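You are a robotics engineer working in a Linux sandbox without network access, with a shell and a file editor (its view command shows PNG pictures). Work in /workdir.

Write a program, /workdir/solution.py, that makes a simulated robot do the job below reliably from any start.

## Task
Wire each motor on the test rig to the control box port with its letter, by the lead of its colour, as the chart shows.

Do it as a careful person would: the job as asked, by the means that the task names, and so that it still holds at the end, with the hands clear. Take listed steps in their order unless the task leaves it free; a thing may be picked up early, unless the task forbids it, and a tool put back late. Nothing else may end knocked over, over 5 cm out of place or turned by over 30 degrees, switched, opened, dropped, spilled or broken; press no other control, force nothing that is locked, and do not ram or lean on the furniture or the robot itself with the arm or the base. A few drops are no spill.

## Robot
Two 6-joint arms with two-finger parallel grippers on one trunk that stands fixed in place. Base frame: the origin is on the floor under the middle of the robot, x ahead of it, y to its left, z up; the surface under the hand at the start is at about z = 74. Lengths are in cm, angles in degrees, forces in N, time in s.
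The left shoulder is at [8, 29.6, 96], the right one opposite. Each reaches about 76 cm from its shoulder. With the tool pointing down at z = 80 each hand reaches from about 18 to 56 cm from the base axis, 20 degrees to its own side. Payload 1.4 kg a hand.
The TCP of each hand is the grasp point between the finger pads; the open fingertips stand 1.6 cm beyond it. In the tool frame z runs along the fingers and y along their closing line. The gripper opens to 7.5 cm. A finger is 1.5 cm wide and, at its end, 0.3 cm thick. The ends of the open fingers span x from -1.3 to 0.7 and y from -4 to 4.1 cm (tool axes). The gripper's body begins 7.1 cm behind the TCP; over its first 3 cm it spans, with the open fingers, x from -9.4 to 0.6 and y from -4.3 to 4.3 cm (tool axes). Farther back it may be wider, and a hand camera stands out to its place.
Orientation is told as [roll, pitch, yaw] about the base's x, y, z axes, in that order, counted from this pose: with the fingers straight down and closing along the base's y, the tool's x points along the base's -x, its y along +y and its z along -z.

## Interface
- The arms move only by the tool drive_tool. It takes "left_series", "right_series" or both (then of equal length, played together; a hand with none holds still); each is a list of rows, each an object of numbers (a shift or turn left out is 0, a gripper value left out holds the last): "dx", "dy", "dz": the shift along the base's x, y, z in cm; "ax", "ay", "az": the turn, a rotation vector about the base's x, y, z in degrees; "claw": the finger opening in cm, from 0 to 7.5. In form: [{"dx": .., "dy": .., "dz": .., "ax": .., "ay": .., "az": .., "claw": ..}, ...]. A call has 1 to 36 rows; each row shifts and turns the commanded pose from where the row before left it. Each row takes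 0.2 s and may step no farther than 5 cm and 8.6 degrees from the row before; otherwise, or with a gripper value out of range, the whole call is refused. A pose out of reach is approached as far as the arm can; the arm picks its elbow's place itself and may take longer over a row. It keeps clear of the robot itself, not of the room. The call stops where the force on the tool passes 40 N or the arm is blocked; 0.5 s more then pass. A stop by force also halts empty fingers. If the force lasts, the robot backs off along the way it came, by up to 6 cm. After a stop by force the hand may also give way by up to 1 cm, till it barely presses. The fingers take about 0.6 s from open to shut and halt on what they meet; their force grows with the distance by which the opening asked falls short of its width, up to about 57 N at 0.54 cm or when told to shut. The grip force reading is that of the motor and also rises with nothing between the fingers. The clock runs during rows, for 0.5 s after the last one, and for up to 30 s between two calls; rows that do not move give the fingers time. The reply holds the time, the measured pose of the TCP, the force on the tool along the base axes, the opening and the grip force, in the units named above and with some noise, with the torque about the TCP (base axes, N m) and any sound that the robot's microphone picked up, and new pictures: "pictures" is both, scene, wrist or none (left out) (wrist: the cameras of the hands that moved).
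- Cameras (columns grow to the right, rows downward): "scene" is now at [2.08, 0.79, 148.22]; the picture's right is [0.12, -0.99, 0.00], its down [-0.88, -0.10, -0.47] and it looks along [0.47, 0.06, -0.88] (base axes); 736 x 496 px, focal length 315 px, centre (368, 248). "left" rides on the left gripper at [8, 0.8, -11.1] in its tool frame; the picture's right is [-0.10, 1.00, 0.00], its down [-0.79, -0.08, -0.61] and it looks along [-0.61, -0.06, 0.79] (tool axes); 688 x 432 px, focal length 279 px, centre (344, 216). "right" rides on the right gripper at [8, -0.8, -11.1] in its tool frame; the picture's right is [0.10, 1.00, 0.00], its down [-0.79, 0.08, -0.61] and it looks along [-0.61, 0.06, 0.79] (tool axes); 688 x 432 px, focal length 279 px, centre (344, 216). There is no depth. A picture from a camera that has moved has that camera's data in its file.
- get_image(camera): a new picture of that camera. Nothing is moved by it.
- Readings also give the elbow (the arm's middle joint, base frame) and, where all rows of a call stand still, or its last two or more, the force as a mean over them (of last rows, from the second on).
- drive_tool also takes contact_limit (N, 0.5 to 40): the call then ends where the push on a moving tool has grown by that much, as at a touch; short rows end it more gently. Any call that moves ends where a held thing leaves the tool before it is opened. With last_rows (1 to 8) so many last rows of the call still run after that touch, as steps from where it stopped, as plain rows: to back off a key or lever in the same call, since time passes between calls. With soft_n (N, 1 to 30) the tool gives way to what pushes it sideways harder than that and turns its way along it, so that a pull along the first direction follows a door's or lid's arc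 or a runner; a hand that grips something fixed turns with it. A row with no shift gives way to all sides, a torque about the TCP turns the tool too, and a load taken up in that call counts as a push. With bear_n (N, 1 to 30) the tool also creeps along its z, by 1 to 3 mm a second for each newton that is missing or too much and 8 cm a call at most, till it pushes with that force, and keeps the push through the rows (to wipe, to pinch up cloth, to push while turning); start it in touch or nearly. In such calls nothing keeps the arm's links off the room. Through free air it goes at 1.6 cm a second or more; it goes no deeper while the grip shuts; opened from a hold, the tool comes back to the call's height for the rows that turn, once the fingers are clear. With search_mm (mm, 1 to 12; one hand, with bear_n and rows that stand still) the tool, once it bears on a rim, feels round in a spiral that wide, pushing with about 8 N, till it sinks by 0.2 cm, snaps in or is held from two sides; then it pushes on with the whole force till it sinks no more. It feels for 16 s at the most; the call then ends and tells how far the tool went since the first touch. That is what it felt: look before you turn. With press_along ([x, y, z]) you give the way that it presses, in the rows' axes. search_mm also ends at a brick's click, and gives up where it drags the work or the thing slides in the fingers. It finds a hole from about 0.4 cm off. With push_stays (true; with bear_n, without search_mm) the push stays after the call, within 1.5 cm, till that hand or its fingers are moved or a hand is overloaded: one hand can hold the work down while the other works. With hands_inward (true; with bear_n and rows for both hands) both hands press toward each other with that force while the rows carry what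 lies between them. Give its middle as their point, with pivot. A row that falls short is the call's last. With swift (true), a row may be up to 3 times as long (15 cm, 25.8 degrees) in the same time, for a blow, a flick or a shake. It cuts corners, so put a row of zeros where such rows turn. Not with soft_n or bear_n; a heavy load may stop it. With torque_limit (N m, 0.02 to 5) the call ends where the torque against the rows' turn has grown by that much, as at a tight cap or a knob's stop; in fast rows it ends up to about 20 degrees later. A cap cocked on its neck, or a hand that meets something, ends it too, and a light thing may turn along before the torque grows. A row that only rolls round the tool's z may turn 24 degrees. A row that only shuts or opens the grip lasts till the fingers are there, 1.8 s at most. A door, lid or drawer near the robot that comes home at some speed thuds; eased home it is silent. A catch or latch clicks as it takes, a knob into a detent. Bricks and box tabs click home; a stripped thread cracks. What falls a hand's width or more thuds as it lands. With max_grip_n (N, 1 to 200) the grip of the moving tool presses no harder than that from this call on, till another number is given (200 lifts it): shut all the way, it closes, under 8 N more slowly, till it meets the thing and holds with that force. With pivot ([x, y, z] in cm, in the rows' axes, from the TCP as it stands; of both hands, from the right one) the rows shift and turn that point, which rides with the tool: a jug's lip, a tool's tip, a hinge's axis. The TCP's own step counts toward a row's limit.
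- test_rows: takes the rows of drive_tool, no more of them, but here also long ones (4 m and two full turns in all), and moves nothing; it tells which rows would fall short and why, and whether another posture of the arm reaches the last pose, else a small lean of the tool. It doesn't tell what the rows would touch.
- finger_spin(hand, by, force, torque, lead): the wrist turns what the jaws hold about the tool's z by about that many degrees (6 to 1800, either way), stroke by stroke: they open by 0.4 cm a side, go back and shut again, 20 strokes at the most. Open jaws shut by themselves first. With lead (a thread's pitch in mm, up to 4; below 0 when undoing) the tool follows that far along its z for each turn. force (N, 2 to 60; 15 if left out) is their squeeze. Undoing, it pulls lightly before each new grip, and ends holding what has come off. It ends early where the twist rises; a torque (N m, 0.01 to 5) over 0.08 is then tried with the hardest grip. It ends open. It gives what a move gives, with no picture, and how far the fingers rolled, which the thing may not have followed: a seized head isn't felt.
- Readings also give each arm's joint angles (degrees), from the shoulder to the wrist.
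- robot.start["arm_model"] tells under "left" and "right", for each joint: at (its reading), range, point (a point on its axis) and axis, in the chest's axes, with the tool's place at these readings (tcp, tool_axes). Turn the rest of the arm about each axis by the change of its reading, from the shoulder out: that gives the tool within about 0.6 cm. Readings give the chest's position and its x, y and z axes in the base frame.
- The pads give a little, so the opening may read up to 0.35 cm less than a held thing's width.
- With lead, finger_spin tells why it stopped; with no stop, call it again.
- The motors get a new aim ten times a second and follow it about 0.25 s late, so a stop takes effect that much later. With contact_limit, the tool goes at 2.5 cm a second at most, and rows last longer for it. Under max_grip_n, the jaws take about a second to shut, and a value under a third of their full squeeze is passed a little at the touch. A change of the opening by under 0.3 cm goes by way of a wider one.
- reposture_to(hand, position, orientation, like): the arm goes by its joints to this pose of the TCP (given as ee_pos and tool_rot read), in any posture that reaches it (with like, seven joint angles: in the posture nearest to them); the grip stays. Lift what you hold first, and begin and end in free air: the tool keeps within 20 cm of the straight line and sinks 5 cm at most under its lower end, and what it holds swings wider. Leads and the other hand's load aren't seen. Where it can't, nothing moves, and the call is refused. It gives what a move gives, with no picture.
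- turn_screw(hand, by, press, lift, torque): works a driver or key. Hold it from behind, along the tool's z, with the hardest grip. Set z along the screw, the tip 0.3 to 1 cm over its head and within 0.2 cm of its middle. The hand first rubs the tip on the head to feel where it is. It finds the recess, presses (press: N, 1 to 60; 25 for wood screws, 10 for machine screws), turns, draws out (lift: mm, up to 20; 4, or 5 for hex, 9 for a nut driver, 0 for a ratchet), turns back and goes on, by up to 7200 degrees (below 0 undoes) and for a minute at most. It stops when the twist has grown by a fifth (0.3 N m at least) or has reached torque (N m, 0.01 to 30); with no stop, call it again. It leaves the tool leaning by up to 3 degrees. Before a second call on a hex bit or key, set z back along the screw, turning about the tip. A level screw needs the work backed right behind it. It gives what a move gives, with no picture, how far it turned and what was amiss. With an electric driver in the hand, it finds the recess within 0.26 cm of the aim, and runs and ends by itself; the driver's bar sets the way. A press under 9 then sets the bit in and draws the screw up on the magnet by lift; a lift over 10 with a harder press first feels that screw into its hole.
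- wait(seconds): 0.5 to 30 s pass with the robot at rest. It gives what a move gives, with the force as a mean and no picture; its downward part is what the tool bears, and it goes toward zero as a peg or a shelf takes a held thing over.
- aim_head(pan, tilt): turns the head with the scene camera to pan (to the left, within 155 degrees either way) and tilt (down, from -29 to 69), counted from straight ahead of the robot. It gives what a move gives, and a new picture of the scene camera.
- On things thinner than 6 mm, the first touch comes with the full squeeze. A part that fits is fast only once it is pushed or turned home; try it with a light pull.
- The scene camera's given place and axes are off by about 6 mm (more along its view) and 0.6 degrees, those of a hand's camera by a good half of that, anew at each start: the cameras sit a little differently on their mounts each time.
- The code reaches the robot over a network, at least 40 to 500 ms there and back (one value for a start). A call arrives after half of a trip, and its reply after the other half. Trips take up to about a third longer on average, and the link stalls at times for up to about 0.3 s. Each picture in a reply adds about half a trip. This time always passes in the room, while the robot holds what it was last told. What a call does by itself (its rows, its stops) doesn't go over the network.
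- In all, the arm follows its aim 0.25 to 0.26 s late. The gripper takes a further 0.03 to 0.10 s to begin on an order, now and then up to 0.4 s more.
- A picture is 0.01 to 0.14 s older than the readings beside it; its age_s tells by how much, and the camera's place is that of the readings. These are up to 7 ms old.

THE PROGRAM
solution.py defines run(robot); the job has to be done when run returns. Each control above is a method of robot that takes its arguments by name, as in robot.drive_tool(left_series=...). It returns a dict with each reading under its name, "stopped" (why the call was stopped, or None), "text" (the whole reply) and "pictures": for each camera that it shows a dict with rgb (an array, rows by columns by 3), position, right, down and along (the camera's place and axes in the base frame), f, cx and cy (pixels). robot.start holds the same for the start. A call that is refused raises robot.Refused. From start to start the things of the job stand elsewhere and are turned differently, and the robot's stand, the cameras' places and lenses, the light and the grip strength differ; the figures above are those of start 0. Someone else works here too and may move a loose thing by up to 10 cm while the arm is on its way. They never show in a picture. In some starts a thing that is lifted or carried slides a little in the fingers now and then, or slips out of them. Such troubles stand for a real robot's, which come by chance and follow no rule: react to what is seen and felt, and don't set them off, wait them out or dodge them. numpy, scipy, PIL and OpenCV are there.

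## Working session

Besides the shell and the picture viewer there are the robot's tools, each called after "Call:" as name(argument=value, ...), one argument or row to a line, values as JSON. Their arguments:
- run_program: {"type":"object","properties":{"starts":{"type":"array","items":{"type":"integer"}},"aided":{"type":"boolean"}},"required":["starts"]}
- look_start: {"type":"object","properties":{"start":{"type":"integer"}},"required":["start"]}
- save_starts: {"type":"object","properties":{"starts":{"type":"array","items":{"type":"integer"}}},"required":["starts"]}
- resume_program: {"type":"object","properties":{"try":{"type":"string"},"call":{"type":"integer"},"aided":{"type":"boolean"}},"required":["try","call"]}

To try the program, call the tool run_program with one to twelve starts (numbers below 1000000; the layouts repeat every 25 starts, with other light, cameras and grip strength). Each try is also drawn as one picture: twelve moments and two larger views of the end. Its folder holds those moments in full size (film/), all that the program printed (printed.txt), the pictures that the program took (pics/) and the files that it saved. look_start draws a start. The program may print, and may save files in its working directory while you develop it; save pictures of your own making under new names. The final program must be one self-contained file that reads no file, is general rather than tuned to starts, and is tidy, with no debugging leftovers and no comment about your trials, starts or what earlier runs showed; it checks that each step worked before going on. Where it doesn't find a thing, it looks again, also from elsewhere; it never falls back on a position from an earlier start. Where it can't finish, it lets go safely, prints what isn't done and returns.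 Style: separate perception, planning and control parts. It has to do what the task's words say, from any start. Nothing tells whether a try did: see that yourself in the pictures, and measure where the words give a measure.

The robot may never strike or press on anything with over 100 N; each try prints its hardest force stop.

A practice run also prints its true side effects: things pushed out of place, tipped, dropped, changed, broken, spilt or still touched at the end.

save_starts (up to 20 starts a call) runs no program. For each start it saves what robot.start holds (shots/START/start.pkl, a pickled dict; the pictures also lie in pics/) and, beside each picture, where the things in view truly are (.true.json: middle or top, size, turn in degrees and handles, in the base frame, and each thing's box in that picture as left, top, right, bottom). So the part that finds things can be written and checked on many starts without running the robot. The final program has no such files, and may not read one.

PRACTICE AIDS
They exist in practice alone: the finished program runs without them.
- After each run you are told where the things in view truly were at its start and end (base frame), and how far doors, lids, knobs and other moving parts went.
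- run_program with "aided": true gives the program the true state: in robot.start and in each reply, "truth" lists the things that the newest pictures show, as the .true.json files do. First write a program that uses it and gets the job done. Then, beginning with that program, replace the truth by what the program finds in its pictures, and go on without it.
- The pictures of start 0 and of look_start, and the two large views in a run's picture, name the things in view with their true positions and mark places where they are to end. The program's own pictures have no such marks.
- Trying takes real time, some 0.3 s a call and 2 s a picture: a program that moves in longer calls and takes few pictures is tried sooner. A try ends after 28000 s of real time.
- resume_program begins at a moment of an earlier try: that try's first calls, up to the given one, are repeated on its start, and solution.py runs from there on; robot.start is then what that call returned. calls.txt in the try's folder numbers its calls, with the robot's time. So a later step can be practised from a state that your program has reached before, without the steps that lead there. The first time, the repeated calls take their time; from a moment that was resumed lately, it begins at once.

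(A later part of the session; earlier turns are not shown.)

```bash
cd /workdir; cat src/a_model.py src/b_perception.py
```

```text
"""Wires each motor of the test rig to its control box port with the lead of its colour.

The program looks at the table, chooses one move of one plug, makes it and looks again.
A lead that lies far from its sockets is walked there, one end at a time.

Lengths are in cm, angles in degrees. Unless told otherwise, places are in the rig's frame:
origin on the table under the middle of the box's face, x into the rig, y to the left, z up.
A plug's frame has its origin in the middle of the body, x along the tongue and z up.
"""
from dataclasses import dataclass
from itertools import product

import cv2
import numpy as np
from scipy.spatial.transform import Rotation

# ======================================================================================
# Geometry
# ======================================================================================

X, Y, Z = np.eye(3)
FINGERS_DOWN = np.diag([-1.0, 1.0, -1.0])


def frame(position=(0, 0, 0), turn=(0, 0, 0)):
    """Pose matrix (or a stack of them) from a position and a rotation vector."""
    position, turn = np.broadcast_arrays(np.asarray(position, float), np.asarray(turn, float))
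    pose = np.zeros(position.shape[:-1] + (4, 4))
    rotation = Rotation.from_rotvec(np.radians(turn).reshape(-1, 3)).as_matrix()
    pose[..., :3, :3] = rotation.reshape(position.shape + (3,))
    pose[..., :3, 3] = position
    pose[..., 3, 3] = 1
    return pose


def place_of(pose):
    return pose[..., :3, 3]


def turn_of(pose):
    return Rotation.from_matrix(pose[..., :3, :3]).as_rotvec(degrees=True)


def yaw_of(pose):
    return np.degrees(np.arctan2(pose[..., 1, 0], pose[..., 0, 0]))


def carry(pose, points):
    """Points of a pose's own frame in the outer frame."""
    return np.asarray(points) @ np.swapaxes(pose[..., :3, :3], -1, -2) + pose[..., None, :3, 3]


def nudged(pose, step):
    """The pose shifted by step[:3] and turned about its origin by step[3:], in outer axes."""
    step = np.asarray(step, float)
    moved = frame(turn=step[..., 3:]) @ pose
    moved[..., :3, 3] = place_of(pose) + step[..., :3]
    return moved


def shifted(pose, shift):
    return frame(shift) @ pose


def step_between(start, goal):
    """The step for which nudged(start, step) is the goal."""
    turn = turn_of(goal[..., :3, :3] @ np.swapaxes(start[..., :3, :3], -1, -2))
    return np.concatenate([place_of(goal) - place_of(start), turn], axis=-1)


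def corners(xs, ys, zs):
    return np.array(list(product(xs, ys, zs)), float)


def ramp(value, zero, one):
    return np.clip((value - zero) / (one - zero), 0, 1)


def length(vectors):
    return np.linalg.norm(vectors, axis=-1)


# ======================================================================================
# What the things are like
# ======================================================================================

LETTER_OF = {"red": "X", "green": "Y", "blue": "Z", "yellow": "E"}      # the wiring chart
COLOURS = tuple(LETTER_OF)
PORT_Y = {"X": 6.6, "Y": 2.2, "Z": -2.2, "E": -6.6}
MOTOR_Y = (24.0, 15.5, -15.5, -24.0)
SLOT_Z, SLOT_HALF = 3.39, (0.625, 0.313)
BOX_HALF, BOX_BOTTOM, BOX_TOP = 9.04, 1.45, 6.0
BOARD_FRONT, BOARD_HALF, BOARD_TOP = -0.51, 27.95, 1.04
BLOCK_HALF, BLOCK_BOTTOM, BLOCK_TOP, BLOCK_DEPTH = 1.33, 1.685, 4.5, 1.66
MOTOR_FRONT, MOTOR_BAND_TOP = 1.44, 5.46
PLATE_FRONT, PLATE_HALF, PLATE_Z = 0.35, 2.77, 1.29
DISC_X, DISC_TOP, DISC_RADIUS, DISC_THICK = 3.55, 8.67, 1.546, 0.476
TABLE_HEIGHT, WOOD = 74.0, (190, 148, 95)

PLUG_HALF, PLUG_CHAMFER = np.array([1.2, 0.8, 0.6]), 0.144
TONGUE_TIP = 2.01
PLUG_PARTS = (("body", -PLUG_HALF + 0.03, PLUG_HALF - 0.03),
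              ("tongue", (1.2, -0.55, -0.2), (TONGUE_TIP, 0.55, 0.2)),
              ("boot", (-2.2, -0.28, -0.28), (-1.2, 0.28, 0.28)),
              ("cable", (-3.4, -0.2, -0.25), (-2.2, 0.2, 0.15)))

# One finger in the tool's frame, y counted from its pad: tip (inner, outer), knee,
# shoulder, far corner of the tip, far edge, and the corners of its root.
FINGER = np.array([[0.483, 0, 1.6], [0.575, 0.253, 1.65], [0.595, 0.736, -1.133],
                   [0.679, 2.366, -5.249], [-0.759, 0, 1.509], [-4.026, 0.129, -2.441],
                   [-4.1, 0, -6.6], [0.7, 0, -6.6], [0.7, 2.4, -6.6]])
HAND_BODY = corners((-9.4, 0.7), (-4.5, 4.5), (-5.9, -10.0))


def finger_points(width, side):
    return (FINGER + Y * width / 2) * [1, side, 1]


def seat_pose(y):
    """Pose of a plug that is home in the slot at y."""
    return frame((-PLUG_HALF[0], y, SLOT_Z))


# ======================================================================================
# Perception
# ======================================================================================

# Mixes of red, green and blue that tell each colour from greys, even under a glossy highlight.
CHROMA = {"red": (1, -1.2, 0), "green": (-1, 1, 0), "blue": (-1, 0, 1), "yellow": (0, 1, -1.05)}


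class Image:
    """A picture, with maps that tell how much each pixel looks like each material."""

    def __init__(self, picture):
        self.rgb = self.balanced(picture["rgb"].astype(np.float32))
        self.f, self.centre = picture["f"], np.array([picture["cx"], picture["cy"]])
        self.given_pose = frame(picture["position"])
        axes = np.array([picture["right"], picture["down"], picture["along"]]).T
        self.given_pose[:3, :3] = Rotation.from_matrix(axes).as_matrix()
        self.hidden = np.zeros(self.rgb.shape[:2], np.float32)

        red, green, blue = cv2.split(cv2.GaussianBlur(self.rgb, (0, 0), 0.5))
        warm, deep = np.log((red + 8) / (green + 8)), np.log((green + 8) / (blue + 8))
        top = np.maximum(np.maximum(red, green), blue)
        lit = ramp(top, 22, 40)
        greenish = (0.21 - warm) * ramp(deep, 0.15, 0.33) * ramp(red, 205, 175)
        self.tint = {"red": lit * (warm - 0.6 * deep) * ramp(deep, -0.1, 0.1) / 0.9,
                     "green": lit * greenish,
                     "blue": lit * (0.3 - deep) * ramp(red, 160, 130),
                     "yellow": lit * (deep - 1.5 * warm - 0.06) * ramp(greenish, 0.35, 0.15) / 0.8}
        self.like = {"red": ramp(self.tint["red"], 0.28, 0.6), "green": ramp(self.tint["green"], 0.25, 0.55),
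                     "blue": ramp(self.tint["blue"], 0.36, 0.62), "yellow": ramp(self.tint["yellow"], 0.28, 0.6)}
        vivid = np.max(list(self.like.values()), axis=0)
        dark = ramp(top, 120, 65) * (1 - vivid)
        pale = ramp(deep, 0.32, 0.22) * (1 - vivid) * (1 - dark)
        self.like.update(vivid=vivid, dark=dark, pale=pale, wood=1 - vivid - dark - pale,
                         bright=pale * ramp(np.minimum(red, blue), 115, 165))

    @staticmethod
    def balanced(rgb):
        """The picture with brightness and colour cast evened out on the table's wood."""
        few = rgb[::4, ::4].reshape(-1, 3)
        warm, deep = -np.diff(np.log(few + 8), axis=1).T
        wood = (warm > 0.05) & (warm < 0.45) & (deep > 0.25) & (deep < 0.65) & (few[:, 0] > 100)
        return rgb * np.float32(WOOD / np.median(few[wood], axis=0)) if wood.mean() > 0.02 else rgb

    def project(self, camera, points):
        local = carry(np.linalg.inv(camera), points)
        return self.centre + self.f * local[..., :2] / np.maximum(local[..., 2:], 0.5)

    def rays(self, camera, pixels):
        pixels = np.atleast_2d(pixels)
        local = np.c_[(pixels - self.centre) / self.f, np.ones(len(pixels))]
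        return local @ camera[:3, :3].T

    def on_level(self, camera, pixels, z):
        """Where the rays of these pixels meet the level z."""
        rays = self.rays(camera, pixels)
        return place_of(camera) + rays * (z - camera[2, 3]) / np.minimum(rays[:, 2:], -1e-3)

    def hide_hand(self, mount, width):
        """Marks the pixels that the camera's own gripper covers."""
        for part in (finger_points(width, 1), finger_points(width, -1), HAND_BODY):
            outline = cv2.convexHull(self.project(mount, part).astype(np.float32))
            cv2.fillConvexPoly(self.hidden, np.round((outline - 0.5) * 16).astype(np.int32), 1, shift=4)


def sample(layer, pixels, outside=0.0, method=cv2.INTER_LINEAR):
    """Values of a map at an array (one or two axes) of pixel places."""
    grid = np.clip(pixels - 0.5, -50, 5000).astype(np.float32)
    values = cv2.remap(layer, grid if grid.ndim == 3 else grid[None], None, method, borderValue=outside)
    return values if grid.ndim == 3 else values[0]


def search(score, spread, rounds=5, count=300):
    """The parameters near zero with the best score, by sampling ever closer round the best."""
    random = np.random.default_rng(0)
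    best, spread = np.zeros(len(spread)), np.asarray(spread, float)
    for stage in range(rounds):
        trials = best + spread * random.standard_normal((count, len(spread)))
        trials[0] = best
        scores = score(trials, stage)
        elite = trials[np.argsort(-scores)[:count // 12]]
        best, spread = elite[0], np.maximum(elite.std(axis=0), 0.4 * spread)
    return best, scores.max()


@dataclass
class Edges:
    """Points on edges of a model; `rise` leads to the side that is brighter in `layer`."""
    points: np.ndarray
    tangents: np.ndarray
    rise: np.ndarray
    layer: np.ndarray

    @staticmethod
    def along(segments):
        rows = []
        for start, end, count, rise, layer in segments:
            start, end = np.array(start, float), np.array(end, float)
            rows += [(start + (end - start) * (i + 1) / (count + 1), (end - start) / length(end - start), rise, layer)
                     for i in range(count)]
        return Edges(*(np.array(column) for column in zip(*rows)))

    def moved(self, pose):
        return Edges(carry(pose, self.points), self.tangents @ pose[:3, :3].T, self.rise @ pose[:3, :3].T, self.layer)


def find_edges(image, camera, edges, radius):
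    """Seeks each edge point across its edge. Gives the pixels found, the normals and which are sound."""
    pixels = image.project(camera, edges.points)
    along = image.project(camera, edges.points + 0.01 * edges.tangents) - pixels
    along /= length(along)[:, None] + 1e-12
    normals = along[:, ::-1] * [1, -1]
    normals *= np.sign(((image.project(camera, edges.points + 0.01 * edges.rise) - pixels) * normals).sum(1))[:, None]
    offsets = np.arange(-radius - 1, radius + 1.01, 0.25)
    line = pixels[:, None] + normals[:, None] * offsets[:, None]
    profile = sum(sample(image.rgb, line + k * along[:, None], method=cv2.INTER_CUBIC) for k in (-1, 0, 1)) / 3
    contrast = np.zeros((len(pixels), len(offsets) - 6))
    for layer in set(edges.layer):
        rows = edges.layer == layer
        if layer in CHROMA:
            level = profile[rows] @ CHROMA[layer]
            contrast[rows] = 1.5 * (level[:, 6:] - level[:, :-6])
        elif layer in image.like:
            inside = sample(image.like[layer], line[rows, 3:-3] + 2.5 * normals[rows, None])
            beyond = sample(image.like[layer], line[rows, 3:-3] - 2.5 * normals[rows, None])
            contrast[rows] = length(profile[rows, 6:] - profile[rows, :-6]) * ramp(inside - beyond, 0.2, 0.6)
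        else:
            level = profile[rows].min(axis=2) if layer == "white" else profile[rows].max(axis=2)
            contrast[rows] = 1.5 * (level[:, 6:] - level[:, :-6])
    offsets, each = offsets[3:-3], np.arange(len(pixels))
    peak = np.zeros_like(contrast)
    peak[:, 1:-1] = contrast[:, 1:-1] * (contrast[:, 1:-1] >= np.maximum(contrast[:, :-2], contrast[:, 2:]))
    best = np.clip((peak * np.exp(-0.5 * (offsets / radius) ** 2)).argmax(1), 1, len(offsets) - 2)
    before, top, after = (contrast[each, best + k] for k in (-1, 0, 1))
    fine = np.clip(0.5 * (before - after) / np.minimum(before - 2 * top + after, -1e-6), -1, 1)
    found = pixels + normals * (offsets[best] + 0.25 * fine)[:, None]
    in_view = np.max([sample(image.hidden, pixels + k * normals, outside=1) for k in (-3, 0, 3)], axis=0) < 0.01
    return found, normals, in_view & (peak[each, best] > 14), in_view


@dataclass
class Fit:
    step: np.ndarray            # the parameters found
    information: np.ndarray     # what the picture alone tells of them
    matched: int                # edge points that lie on an edge of the picture
    visible: int


def fit_edges(image, model, covariance, radii, expected=None):
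    """Fits parameters so that model(parameters) = (camera, edges) lies on the picture's edges."""
    prior = np.linalg.inv(covariance)
    step = np.zeros(len(prior))
    expected = step if expected is None else expected
    for radius in radii:
        camera, edges = model(step)
        found, normals, sound, in_view = find_edges(image, camera, edges, radius)

        def misfit(parameters):
            camera, edges = model(parameters)
            return ((image.project(camera, edges.points) - found) * normals).sum(1)[sound]

        error = misfit(step)
        slope = np.array([(misfit(step + 1e-3 * unit) - error) / 1e-3 for unit in np.eye(len(step))]).T
        change = np.zeros(len(step))
        for _ in range(8):
            weight = (1 + ((error + slope @ change) / (0.45 * radius)) ** 2) ** -2 / (0.35 * radius) ** 2
            information = slope.T @ (slope * weight[:, None])
            change = -np.linalg.solve(information + prior, slope.T @ (weight * error) + prior @ (step - expected))
        step = step + change
    return Fit(step, information, int((abs(error + slope @ change) < 0.8).sum()), int(in_view.sum()))


# ---------------------------------------------------------------------------- the hand

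def calibrate_mount(image, mount, width):
    """The hand camera's pose in the tool's frame, from the outline of the open fingers."""
    segments = []
    for side in (1, -1):
        p = finger_points(width, side)
        segments += [(p[0], p[1], 2, Z, "light"), (p[1], p[2], 10, side * Y, "light"),
                     (p[2], p[3], 14, side * Y, "light"), (p[0], p[4], 5, -side * Y, "light"),
                     (p[4], p[5], 10, -side * Y, "light")]
    edges = Edges.along(segments)
    fit = fit_edges(image, lambda step: (nudged(mount, step), edges), np.diag([0.3] * 3 + [0.25] * 3) ** 2,
                    (20, 20, 14, 10, 6, 4, 3, 2, 2))
    return nudged(mount, fit.step), fit.matched / len(edges.points)


# ---------------------------------------------------------------------------- the rig

def rig_patches():
    """Points on the rig and round it, by material."""
    pale = [corners([0], np.arange(-8.7, 8.8, 1.45), (1.8, 2.5, 4.2)), corners([0.3, 2.5], (-8.7, -4.4, 0, 4.4, 8.7), [BOX_TOP])]
    wood = [corners((-1.6, -0.5), np.arange(-27, 27.1, 3), [0.4]), corners([0.3, 1.5], (-19.75, -11.5, -9.7, 9.7, 11.5, 19.75), [1.05])]
    dark, vivid = [corners([0], PORT_Y.values(), [SLOT_Z])], []
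    for y in MOTOR_Y:
        pale.append(corners([0], y + np.array([-1, 0, 1]), (2.1, 2.6, 4.2)))
        dark.append(corners([0], [y], [SLOT_Z]))
        dark.append(corners([MOTOR_FRONT], y + np.array([-1.7, 1.7]), (3.2, 4.2, 5.1)))
        vivid.append(corners(DISC_X + np.array([-1.1, 0.0]), y + np.array([-1.1, 1.1]), [DISC_TOP - 0.15]))
        vivid.append(corners([0.7], y + np.array([-2.2, 2.2]), [PLATE_Z]))
    return {name: np.vstack(points) for name, points in dict(pale=pale, wood=wood, dark=dark, vivid=vivid).items()}


def rig_edges():
    """The straight edges of the rig, as seen from the front."""
    segments = [((BOARD_FRONT, -BOARD_HALF, 0), (BOARD_FRONT, BOARD_HALF, 0), 40, -Z, "light"),
                ((BOARD_FRONT, -BOARD_HALF, BOARD_TOP), (BOARD_FRONT, BOARD_HALF, BOARD_TOP), 40, Z, "light"),
                ((0, -BOX_HALF, BOX_BOTTOM), (0, BOX_HALF, BOX_BOTTOM), 20, Z, "white"),
                ((0, -BOX_HALF, BOX_TOP), (0, BOX_HALF, BOX_TOP), 20, Z, "white")]
    (wide, high), front = SLOT_HALF, MOTOR_FRONT
    for side in (1, -1):
        segments.append(((0, side * BOX_HALF, BOX_BOTTOM), (0, side * BOX_HALF, BOX_TOP), 8, -side * Y, "white"))
        segments.append(((BOARD_FRONT, side * BOARD_HALF, 0), (BOARD_FRONT, side * BOARD_HALF, BOARD_TOP), 3, side * Y, "light"))
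        for y in (*PORT_Y.values(), *MOTOR_Y):
            z = SLOT_Z + side * high
            segments.append(((0, y - 0.8 * wide, z), (0, y + 0.8 * wide, z), 4, side * Z, "light"))
            segments.append(((0, y + side * wide, SLOT_Z - high / 2), (0, y + side * wide, SLOT_Z + high / 2), 3, side * Y, "light"))
        for y in MOTOR_Y:
            edge = y + side * BLOCK_HALF
            segments.append(((0, edge, BLOCK_BOTTOM), (0, edge, BLOCK_TOP), 5, -side * Y, "white"))
    for y in MOTOR_Y:
        left, right = y + BLOCK_HALF, y - BLOCK_HALF
        segments += [((0, left, BLOCK_BOTTOM), (0, right, BLOCK_BOTTOM), 4, Z, "white"),
                     ((BLOCK_DEPTH, left, BLOCK_TOP), (BLOCK_DEPTH, right, BLOCK_TOP), 4, -X, "white"),
                     ((front, y - 1.7, MOTOR_BAND_TOP), (front, y + 1.7, MOTOR_BAND_TOP), 6, Z, "light"),
                     ((PLATE_FRONT, y - PLATE_HALF, PLATE_Z), (PLATE_FRONT, y + PLATE_HALF, PLATE_Z), 6, X, "vivid")]
    return segments


def outline(image, camera, points, layer, spacing, shortest=0.0):
    """Segments of the outline of a convex body."""
    hull = points[cv2.convexHull(image.project(camera, points).astype(np.float32), returnPoints=False)[:, 0]]
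    return [(a, b, max(1, round(length(b - a) / spacing)), points.mean(0) - (a + b) / 2, layer)
            for a, b in zip(hull, np.roll(hull, 1, axis=0)) if length(b - a) > shortest]


RIG_PATCHES, RIG_EDGES = rig_patches(), rig_edges()
DISC_RIM = np.array([(DISC_X + DISC_RADIUS * np.cos(a), DISC_RADIUS * np.sin(a), z)
                     for a in np.arange(16) * np.pi / 8 for z in (DISC_TOP, DISC_TOP - DISC_THICK)])


def rig_likeness(image, cameras, blur):
    """For each of these camera poses: how well the picture shows the rig's materials in their places."""
    total = 0
    for name, points in RIG_PATCHES.items():
        layer = np.where(image.hidden > 0, 0.3, image.like[name]).astype(np.float32)
        total = total + sample(cv2.GaussianBlur(layer, (0, 0), blur), image.project(cameras, points), 0.3).mean(-1)
    return total / len(RIG_PATCHES)


def find_rig(image):
    """The rig's pose in the base frame from a scene picture, and how well it matches."""
    grid = np.array(list(product(np.arange(36, 66, 1.5), np.arange(-30, 31, 1.5), (-16, -8, 0, 8, 16))))
    poses = frame(np.c_[grid[:, :2], np.full(len(grid), TABLE_HEIGHT)], grid[:, 2:] * Z)
    rig = poses[rig_likeness(image, np.linalg.inv(poses) @ image.given_pose, 2.5).argmax()]

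    def score(steps, stage):
        return rig_likeness(image, np.linalg.inv(nudged(rig, steps)) @ image.given_pose, max(2 - 0.4 * stage, 0.6))

    step, match = search(score, (0.8, 0.8, 0.8, 0, 0, 3), rounds=7)
    return nudged(rig, step), match


def motor_places(image, camera):
    """The y of the motor of each colour, from the discs on their shafts."""
    rim = corners(DISC_X + np.array([-0.9, 0, 0.9]), (-0.9, 0, 0.9), [DISC_TOP])
    seen = [[sample(image.like[colour], image.project(camera, rim + y * Y)).mean() for y in MOTOR_Y] for colour in COLOURS]
    return {colour: MOTOR_Y[np.argmax(row)] for colour, row in zip(COLOURS, seen) if max(row) > 0.2}


def locate_hand(image, tool, mount, covariance):
    """The true pose of the tool from the rig in its camera's picture, given an estimate and its covariance."""
    root = np.linalg.cholesky(covariance)
    start = tool
    if np.sqrt(np.diag(covariance)[3:]).max() > 1.0:
        def score(units, stage):
            cameras = nudged(tool, units @ root.T) @ mount
            return rig_likeness(image, cameras, max(7 - 1.2 * stage, 1)) - 0.002 * (units ** 2).sum(1)
        start = nudged(tool, root @ search(score, np.ones(6), rounds=8, count=500)[0])
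    segments = list(RIG_EDGES)
    for y in MOTOR_Y:
        segments += outline(image, start @ mount, DISC_RIM + y * Y, "vivid", 0.7)
    edges = Edges.along(segments)
    fit = fit_edges(image, lambda step: (nudged(start, step) @ mount, edges), covariance,
                    (6, 5, 4, 3, 2, 2, 1.5), step_between(start, tool))
    return nudged(start, fit.step), fit


# ---------------------------------------------------------------------------- plugs and cables

PLUG_HULL = np.array([corner * (PLUG_HALF - PLUG_CHAMFER * (1 - axis))
                      for corner in corners((-1, 1), (-1, 1), (-1, 1)) for axis in np.eye(3)])


class PlugMatcher:
    """Scores poses of a plug near a place by casting the picture's rays at its parts."""

    def __init__(self, image, camera, colour, place, reach=3.0, gloss=0.0):
        """With `gloss` near 1, the upper face may lack its colour."""
        radius = reach * image.f / length(place - place_of(camera))
        steps = np.linspace(-radius, radius, 33)
        offsets = np.array([(u, v) for u in steps for v in steps if np.hypot(u, v) <= radius])
        pixels = image.project(camera, [place]) + offsets
        pixels = pixels[sample(image.hidden, pixels, outside=1) < 0.5]
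        own, pale, dark, tint = (sample(layer, pixels) if len(pixels) else np.zeros(0) for layer in (
            image.like[colour], image.like["bright"], image.like["dark"], image.tint[colour]))
        cable = ramp(tint, 0.08, 0.35)
        self.gain = {"body": 2 * own - 1, "top": (2 - gloss) * own - 1 + gloss, "tongue": 1.8 * pale - 0.2 - own,
                     "boot": 2.2 * dark - 0.3 - 0.3 * own, "cable": cable - 0.2}
        self.rays, self.eye = image.rays(camera, pixels).astype(np.float32), place_of(camera)
        self.area = (2 * reach / 32) ** 2

    def __call__(self, poses):
        """The matching area, in square cm, for each pose."""
        rotation = poses[:, :3, :3].astype(np.float32)
        eye = np.einsum("hi,hij->hj", self.eye - place_of(poses), rotation).astype(np.float32)
        inverse = 1 / (np.einsum("ni,hij->jhn", self.rays, rotation, optimize=True) + np.float32(1e-9))
        nearest = np.full(inverse.shape[1:], np.inf, np.float32)
        value = np.zeros_like(nearest)
        for name, low, high in PLUG_PARTS:
            a, b = ((np.float32(bound) - eye).T[..., None] * inverse for bound in (low, high))
            entries = np.minimum(a, b)
            enter, leave = entries.max(0), np.maximum(a, b).min(0)
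            hit = (leave > enter) & (enter < nearest)
            gain = np.where(entries[2] == enter, self.gain["top"], self.gain[name]) if name == "body" else self.gain[name]
            nearest, value = np.where(hit, enter, nearest), np.where(hit, gain, value)
        return value.sum(1) * self.area


def lying(x, y, yaw, on_side=False):
    """Pose of a plug that lies on the table."""
    x, y, yaw = np.broadcast_arrays(x, y, yaw)
    pose = frame(np.stack([x, y, 0 * x + PLUG_HALF[1 if on_side else 2]], axis=-1), yaw[..., None] * Z)
    return pose @ frame(turn=90 * on_side * X)


def match_lying(matcher, place, on_side=False, yaw=None):
    """The best pose of a plug on the table near a place, and its score."""
    yaws = np.arange(-180, 180, 10.0)
    scores = matcher(lying(place[0], place[1], yaws, on_side))
    first = np.array([place[0], place[1], yaws[(scores + (0 if yaw is None else 0.3 * np.cos(np.radians(yaws - yaw)))).argmax()]])
    step, score = search(lambda steps, _: matcher(lying(*(first + steps).T, on_side)), (0.25, 0.25, 8), rounds=3, count=48)
    return lying(*(first + step), on_side), score


def colour_peaks(layer, blur, least):
    """Pixel places of the blobs of a map, the strongest first."""
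    smooth = cv2.GaussianBlur(layer, (0, 0), blur)
    size = 2 * int(1.5 * blur) + 1
    rows, columns = np.nonzero((smooth >= cv2.dilate(smooth, np.ones((size, size)))) & (smooth > least))
    order = np.argsort(-smooth[rows, columns])
    return np.c_[columns, rows][order] + 0.5


def find_loose_plugs(image, camera, colour, taken):
    """Poses and scores of the plugs of a colour on the table, the likeliest first.

    `taken` holds the y of the slots in which plugs of this colour sit."""
    layer = image.like[colour].copy()
    fixed = [corners((0.2, 7), (-29, 29), (1, 9))] + [carry(seat_pose(y), PLUG_HULL * 1.3) for y in taken]
    for points in fixed:
        cv2.fillConvexPoly(layer, cv2.convexHull(image.project(camera, points).astype(np.int32)), 0)
    peaks = colour_peaks(layer, 0.55 * image.f / length(place_of(camera)), 0.35)
    places = image.on_level(camera, peaks, 0.7) if len(peaks) else np.zeros((0, 3))
    places = places[(places[:, 0] > -40) & (places[:, 0] < np.where(abs(places[:, 1]) < 29, 0.5, 8)) & (abs(places[:, 1]) < 60)]
    found = sorted((match_lying(PlugMatcher(image, camera, colour, place), place) for place in places[:5]), key=lambda m: -m[1])
    distinct = []
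    for pose, score in found:
        if all(length(place_of(pose) - place_of(other)) > 1.4 for other, _ in distinct):
            distinct.append((pose, score))
    return distinct


def fit_plug(image, camera, colour, pose, spread, radii=(5, 4, 3, 2, 1.5)):
    """Refines a plug's pose on its outline. The spread is along and about the plug's own axes."""
    local = np.linalg.inv(pose) @ camera
    edges = Edges.along(outline(image, local, PLUG_HULL, colour, 0.2, 0.5))
    fit = fit_edges(image, lambda step: (local, edges.moved(frame(step[:3], step[3:]))), np.diag(spread) ** 2, radii)
    return pose @ frame(fit.step[:3], fit.step[3:]), fit


def find_plug_near(image, camera, colour, expected, within):
    """The plug on the table that a hand's picture shows nearest to an expected pose: (pose, on its side) or None."""
    scale = image.f / length(place_of(expected) - place_of(camera))
    peaks = colour_peaks(image.like[colour], 0.45 * scale, 0.6)
    places = image.on_level(camera, peaks, 0.65) if len(peaks) else np.zeros((0, 3))
    away = length(places - place_of(expected))
    for index in np.argsort(away)[:3]:
        if away[index] > within:
            break
        matcher = PlugMatcher(image, camera, colour, places[index])
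        (flat, flat_score), (side, side_score) = (match_lying(matcher, places[index], on_side, yaw_of(expected))
                                                  for on_side in (False, True))
        if max(flat_score, side_score) > 2.0:
            on_side = side_score > flat_score
            spread = (0.5, 0.04, 0.5, 3, 8, 2) if on_side else (0.5, 0.5, 0.04, 3, 2, 8)
            return fit_plug(image, camera, colour, side if on_side else flat, spread)[0], on_side
    return None


def find_held_plug(image, mount, colour, expected, spread):
    """The pose, in the tool's frame, of the plug between the fingers, or None."""
    matcher = PlugMatcher(image, mount, colour, place_of(expected), reach=2.2, gloss=0.85)
    spread = np.array(spread)

    def score(steps, _):
        return matcher(expected @ frame(steps[:, :3], steps[:, 3:])) - 0.03 * ((steps / spread) ** 2).sum(1)

    step, match = search(score, 1.5 * spread, rounds=4, count=96)
    if match < 1.0:
        return None
    local = np.linalg.inv(expected) @ mount
    edges = Edges.along(outline(image, local, PLUG_HULL, colour, 0.12, 0.5))
    fit = fit_edges(image, lambda change: (local, edges.moved(frame((step + change)[:3], (step + change)[3:]))),
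                    np.diag(spread) ** 2, (4, 3, 2, 1.5), -step)
    DBG('held', step, step + fit.step, round(match, 1), fit.matched, fit.visible)  # DBG
    return expected @ frame((step + fit.step)[:3], (step + fit.step)[3:]) if fit.matched >= 6 else None


def sits_in_slot(image, camera, colour, y):
    """Whether a scene picture shows a plug of this colour at the slot."""
    body = carry(seat_pose(y), corners((-0.9, -0.2), (-0.3, 0.3), [0.5]))
    return sample(image.like[colour], image.project(camera, body)).mean() > 0.4


def find_cables(image, camera):
    """For each colour, the places on the table that its lead covers."""
    covered, places = np.zeros(image.hidden.shape, np.uint8), {}
    for colour in ("blue", "green", "red", "yellow"):
        tint = image.tint[colour].astype(np.float32)
        ridge = tint - cv2.morphologyEx(tint, cv2.MORPH_OPEN, np.ones((7, 7)))
        mask = (ridge > 0.14) & (tint > 0.14) & (cv2.dilate(covered, np.ones((3, 3))) == 0)
        _, labels, stats, _ = cv2.connectedComponentsWithStats(mask.astype(np.uint8))
        rows, columns = np.nonzero(mask & (stats[labels, cv2.CC_STAT_AREA] > 12))
        covered[rows, columns] = 1
        points = image.on_level(camera, np.c_[columns, rows] + 0.5, 0.4)
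        places[colour] = points[(points[:, 0] > -35) & (points[:, 0] < -1) & (abs(points[:, 1]) < 50), :2]
    return places
```

```bash
cd /workdir; cat src/c_planning.py
```

```text
# ======================================================================================
# Planning
# ======================================================================================

class Kinematics:
    """One arm's joints, in the rig's frame."""

    STIFFNESS = np.array([80.0, 80.0, 80.0, 10.0, 10.0, 10.0])      # of the joints, N m a radian

    def __init__(self, model, chest):
        self.used = [i for i, axis in enumerate(model["axis"]) if length(np.array(axis)) > 0.5]
        self.home = np.array(model["at"])[self.used]
        self.limits = np.array(model["range"])[self.used].T
        self.points = carry(chest, np.array(model["point"])[self.used])
        axes = np.array(model["axis"])[self.used] @ chest[:3, :3].T
        self.axes = axes / length(axes)[:, None]
        tool = frame(model["tcp"])
        tool[:3, :3] = Rotation.from_matrix(np.array(model["tool_axes"]).T).as_matrix()
        self.tool = chest @ tool
        upper, fore = np.diff(self.points[1:4], axis=0)
        bend = np.degrees(np.arccos(upper @ fore / length(upper) / length(fore)))
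        self.limits[0, 2] = max(self.limits[0, 2], self.home[2] - bend + 15)        # the elbow stays a little bent

    def forward(self, joints):
        """The tool's pose and its Jacobian (cm and degrees for each degree)."""
        pose, axes, points = np.broadcast_to(np.eye(4), joints.shape[:-1] + (4, 4)), [], []
        for i, (axis, point) in enumerate(zip(self.axes, self.points)):
            axes.append(pose[..., :3, :3] @ axis)
            points.append(carry(pose, [point])[..., 0, :])
            pose = pose @ frame(point, (joints[..., i, None] - self.home[i]) * axis) @ frame(-point)
        pose, axes, points = pose @ self.tool, np.stack(axes, -2), np.stack(points, -2)
        levers = np.radians(np.cross(axes, place_of(pose)[..., None, :] - points))
        return pose, np.swapaxes(np.concatenate([levers, axes], -1), -1, -2)

    def inverse(self, poses, joints=None):
        """Joint angles for poses, and by how many degrees they stay off their limits (below 0: out of reach)."""
        joints = np.broadcast_to(self.home if joints is None else joints, poses.shape[:-2] + (6,))
        weight = np.array([1, 1, 1, 0.3, 0.3, 0.3])
        for _ in range(30):
            reached, jacobian = self.forward(joints)
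            error, jacobian = step_between(reached, poses) * weight, jacobian * weight[:, None]
            if length(error).max() < 0.01:
                break
            across = np.swapaxes(jacobian, -1, -2)
            change = np.linalg.solve(across @ jacobian + 3e-4 * np.eye(6), across @ error[..., None])[..., 0]
            joints = np.clip(joints + change / np.maximum(1, abs(change).max(-1, keepdims=True) / 20), *self.limits)
        room = np.minimum(joints - self.limits[0], self.limits[1] - joints).min(-1)
        return joints, np.where(length(error) < 0.1, room, -1)

    def sag(self, joints, force, point):
        """By how far the aim must lead the tool for the soft joints to push with this force at a point."""
        pose, jacobian = self.forward(joints)
        wrench = np.r_[force, np.radians(np.cross(point - place_of(pose), force))]
        torque = np.degrees(jacobian.T @ wrench) / 100
        return step_between(pose, self.forward(joints + np.degrees(torque / self.STIFFNESS))[0])


def make_grip(tilt, heading=0):
    """The tool in the plug's frame: fingertips beside the body's middle, leaning toward the tongue by `tilt`."""
    grip = frame((0.1 - 1.7 * np.sin(np.radians(tilt + 2)), 0, 1.1), -tilt * Y)
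    grip[:3, :3] = grip[:3, :3] @ FINGERS_DOWN
    return frame(turn=heading * Z) @ grip


GRIP = make_grip(30)        # the only one with which the hand clears the rig at a slot
GRIPS = {"usual": GRIP, "steep": make_grip(8), "leaning back": make_grip(-15),
         "reversed": make_grip(25, 180), "steep and reversed": make_grip(0, 180)}
HOVER = np.array([-1.2, 0, 3.0])        # of the tool over its grasp, in level axes that turn with it
HAND_POINTS = np.vstack([corners((-9.4, -4.5, 0.7), (-5, 0, 5), (-6.5, -11)), corners((5, 10.5), (-3.5, 3.5), (-8.5, -14)),
                         finger_points(3.4, 1), finger_points(3.4, -1)])
LONGEST_SPAN, EASY_SPAN, SEATED_SPAN, LEAST_GAP = 23.0, 17.0, 27.0, 4.5     # between a lead's plugs
SPOTS = lying(*np.array([*product((-7, -10, -13), np.arange(-27, 48, 1.5), (0, -25, 25)),
                         *product([-12], np.arange(-24, 44, 1.5), (-80, 80))], float).T)
WAITING_Y, LANE_WIDTH = max(MOTOR_Y) + 3, 10.0


def heading_of(tools):
    """The yaw of the way that the hand's camera faces."""
    return yaw_of(tools @ frame(turn=90 * Z)) - 90


def hover_over(grasp):
    return shifted(grasp, carry(frame(turn=np.multiply.outer(heading_of(grasp), Z)), [HOVER])[..., 0, :])


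def clear_of_rig(tools):
    points = carry(tools, HAND_POINTS)
    x, y, z = np.moveaxis(points, -1, 0)
    height = np.select([x > 9, x > 1.3, x > -0.2, x > -0.8], [22, DISC_TOP + 0.6, BOX_TOP + 0.3, BOARD_TOP + 0.2], -1)
    return ~((abs(y) < BOARD_HALF + 1) & (z < height)).any(-1)


@dataclass
class Lead:
    colour: str
    slots: tuple        # the y of its left and right slot
    seated: list        # whether a plug is home in each
    loose: list         # poses of its plugs on the table, from left to right
    cable: np.ndarray   # places that it covers

    @property
    def done(self):
        return all(self.seated)

    @property
    def found(self):
        return len(self.loose) + sum(self.seated) == 2

    @property
    def y(self):
        return np.mean([plug[1, 3] for plug in self.loose] or self.slots)


@dataclass
class Move:
    colour: str
    side: str           # the arm
    plug: np.ndarray    # where the plug lies
    grip: np.ndarray    # the tool in the plug's frame, once it is held
    skew: float         # by how far the fingers turn the plug as they shut
    spot: np.ndarray    # where the plug is to be laid; with a slot, only if it doesn't go in
    slot: object        # 0 or 1 where the plug is to go into the lead's left or right slot, else None


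class Planner:
    """Chooses the next move of a plug.

    A lead that lies under another would hook it on its way, and a cable that is drawn past loose plugs
    sweeps them along. So the leads for the right half of the rig first go and wait beyond its left end.
    Then each lead in turn is walked to its slots, over nothing but leads that are already in."""

    def __init__(self, arms):
        self.arms = arms
        self.spot_costs = {}
        self.failures = []
        self.way_is_clear = False

    def reach_cost(self, way, plugs, margin):
        """What it costs to have a plug in these poses with an arm and a grip; infinite where it can't be."""
        side, grip = way
        tools = plugs @ GRIPS[grip]
        cost = np.full(len(plugs), np.inf)
        worth = clear_of_rig(tools) & (np.cos(np.radians(heading_of(tools))) > -0.65) \
            & (self.arms[side].gap_to_body(hover_over(tools)) > 0.5 + margin / 20)
        if worth.any():
            room = self.arms[side].room_at(tools[worth])
            cost[worth] = np.where(room > margin, 0.3 * ramp(room, margin + 15, margin), np.inf)
        return cost

    def spot_cost(self, way):
        if way not in self.spot_costs:
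            self.spot_costs[way] = self.reach_cost(way, SPOTS, margin=15)
        return self.spot_costs[way]

    def pick_cost(self, way, colour, plug):
        """The cost of taking a plug where it lies, and the best skew of the grip."""
        skews = np.array([0, -12, 12, -25, 25])
        cost = self.reach_cost(way, nudged(plug, np.outer(skews, np.r_[0, 0, 0, Z])), margin=3) + (skews / 30) ** 2
        for move in self.failures:
            if move.colour == colour and length(place_of(move.plug) - place_of(plug)) < 2.5:
                same = move.side == way[0] and move.grip is GRIPS[way[1]]
                cost = cost + 0.3 + same * (0.4 + 0.5 * (skews == move.skew))
        return cost.min() + 0.4 * (way[1] != "usual"), skews[cost.argmin()]

    @staticmethod
    def clutter(lead, leads):
        """For each spot, the cost of what lies near it or between it and the lead."""
        cost = 0.15 * abs(yaw_of(SPOTS)) / 25 + 0.01 * abs(SPOTS[:, 0, 3] + 9)
        footprint = carry(SPOTS, np.outer((-2.2, -0.8, 0.6, 1.8), X))[..., None, :2]
        for other in leads:
            if other is lead:
                continue
            if len(other.cable):
                cost = cost + 1.5 * ramp(length(footprint - other.cable[::3]).min((1, 2)), 2.6, 0.8)
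            for plug in other.loose:
                gap = length(footprint - carry(plug, np.outer((-1.2, 0.2, 1.6), X))[:, :2]).min((1, 2))
                beyond = (SPOTS[:, 1, 3] - plug[1, 3]) * np.sign(other.y - lead.y)
                cost = cost + np.where(gap < 2.6, np.inf, 0.6 * ramp(gap, 4.5, 2.6)) + 0.6 * ramp(beyond, -4, 0)
        return cost

    @staticmethod
    def strains(nodes):
        """For each end, the cost of its arriving at each of its nodes with the other end at each of that one's."""
        apart = place_of(nodes[0])[:, None, :2] - place_of(nodes[1])[None, :, :2]
        span, longest = length(apart), np.full(apart.shape[:2], LONGEST_SPAN)
        longest[-1, :] = longest[:, -1] = LONGEST_SPAN + 1
        cramp = 6 * (apart[..., 1] < LEAST_GAP - 1) + 0.4 * ramp(apart[..., 1], LEAST_GAP + 1.5, LEAST_GAP - 1) \
            + np.where(span < LEAST_GAP, np.inf, 0)
        beside_loose = cramp + np.where(span > longest, 4 + 0.5 * (span - longest), 0.4 * ramp(span, EASY_SPAN, LONGEST_SPAN))
        beside_seated = cramp + np.where(span > SEATED_SPAN, np.inf, 0)
        left, right = beside_loose.copy(), beside_loose.T.copy()
        left[:, -1], right[:, -1] = beside_seated[:, -1], beside_seated[-1, :]
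        return left, right

    def plan(self, lead, leads, lane=None):
        """The first of the cheapest series of moves that seats a lead, or takes it to the left of a lane's edge.

        Each end goes from where it lies (node 0) over spots, and at last to its slot (the last node)."""
        ends = [None if seated else lead.loose[0] for seated in lead.seated] if any(lead.seated) else lead.loose
        clutter = self.clutter(lead, leads)
        nodes, take, put, skews = [], [{}, {}], [{}, {}], {}
        for end, (plug, y) in enumerate(zip(ends, lead.slots)):
            seat = seat_pose(y)[None]
            nodes.append(seat if plug is None else np.concatenate([plug[None], SPOTS, seat]))
            for way in product(self.arms, GRIPS) if plug is not None else ():
                first, skews[end, way] = self.pick_cost(way, lead.colour, plug)
                usual = way[1] == "usual"
                if usual or np.isfinite(first):
                    home = self.arms[way[0]].seating_cost(y) if usual and lane is None else np.inf
                    take[end][way] = np.r_[first, self.spot_cost(way) + (0 if usual else np.inf), np.inf]
                    put[end][way] = 1 + np.r_[np.inf, self.spot_cost(way) + clutter, home]

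        arrival = self.strains(nodes)
        to_go = np.full(arrival[0].shape, np.inf)
        if lane is None:
            to_go[-1, -1] = 0
        else:
            past = [past_lane(poses, lane) for poses in nodes]
            to_go = np.add.outer(*(np.where(room >= 0, 0.02 * room, np.inf) for room in past))
        best = (np.inf,)
        for _ in range(6):
            for end, table in enumerate((to_go, to_go.T)):
                for way in take[end]:
                    onward = table + arrival[end] + put[end][way][:, None]
                    np.minimum(table, take[end][way][:, None] + onward.min(0), out=table)
                    if take[end][way][0] + onward[:, 0].min() < best[0]:
                        best = (take[end][way][0] + onward[:, 0].min(), end, way, onward[:, 0].argmin())
        DBG('plan', lead.colour, lane, round(best[0], 2))  # DBG
        if np.isinf(best[0]):
            return None
        _, end, way, node = best
        slot = end if node == len(nodes[end]) - 1 else None
        if slot is not None:
            away = length(place_of(nodes[end]) - place_of(nodes[end][-1]))
            node = (put[end][way] + arrival[end][:, 0] + 0.1 * away)[:-1].argmin()
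        return Move(lead.colour, way[0], ends[end], GRIPS[way[1]], skews[end, way], nodes[end][node], slot)

    def agenda(self, leads):
        """The leads that are still to be moved, the most urgent first, each with its lane if it has to wait."""
        left = sorted((lead for lead in leads if not lead.done and sum(lead.slots) > 0), key=lambda lead: -lead.y)
        right = sorted((lead for lead in leads if not lead.done and sum(lead.slots) < 0), key=lambda lead: lead.y)
        lanes = [(lead, WAITING_Y + LANE_WIDTH * i) for i, lead in enumerate(right)]
        in_the_way = [(lead, lane) for lead, lane in reversed(lanes) if not any(lead.seated)
                      and not (lead.found and (past_lane(np.array(lead.loose), lane) > -1.5).all())]
        self.way_is_clear |= not in_the_way or any(any(lead.seated) for lead in leads)
        started_first = sorted(left + right, key=lambda lead: not any(lead.seated))
        return ([] if self.way_is_clear else in_the_way) + [(lead, None) for lead in started_first]

    def next_move(self, leads):
        """The next move, or None where no lead that is still to be wired has one."""
        def setbacks(item):
            return sum(move.colour == item[0].colour for move in self.failures) // 4

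        for lead, lane in sorted(self.agenda(leads), key=setbacks):
            move = self.plan(lead, leads, lane) if lead.found else None
            if move is not None:
                return move
        return None


def past_lane(plugs, lane):
    """How far plugs lie to the left of a lane's edge, which slants as a seated cable does."""
    return plugs[:, 1, 3] - lane - 0.5 * np.clip(plugs[:, 0, 3] + 7, -6, 0)
```

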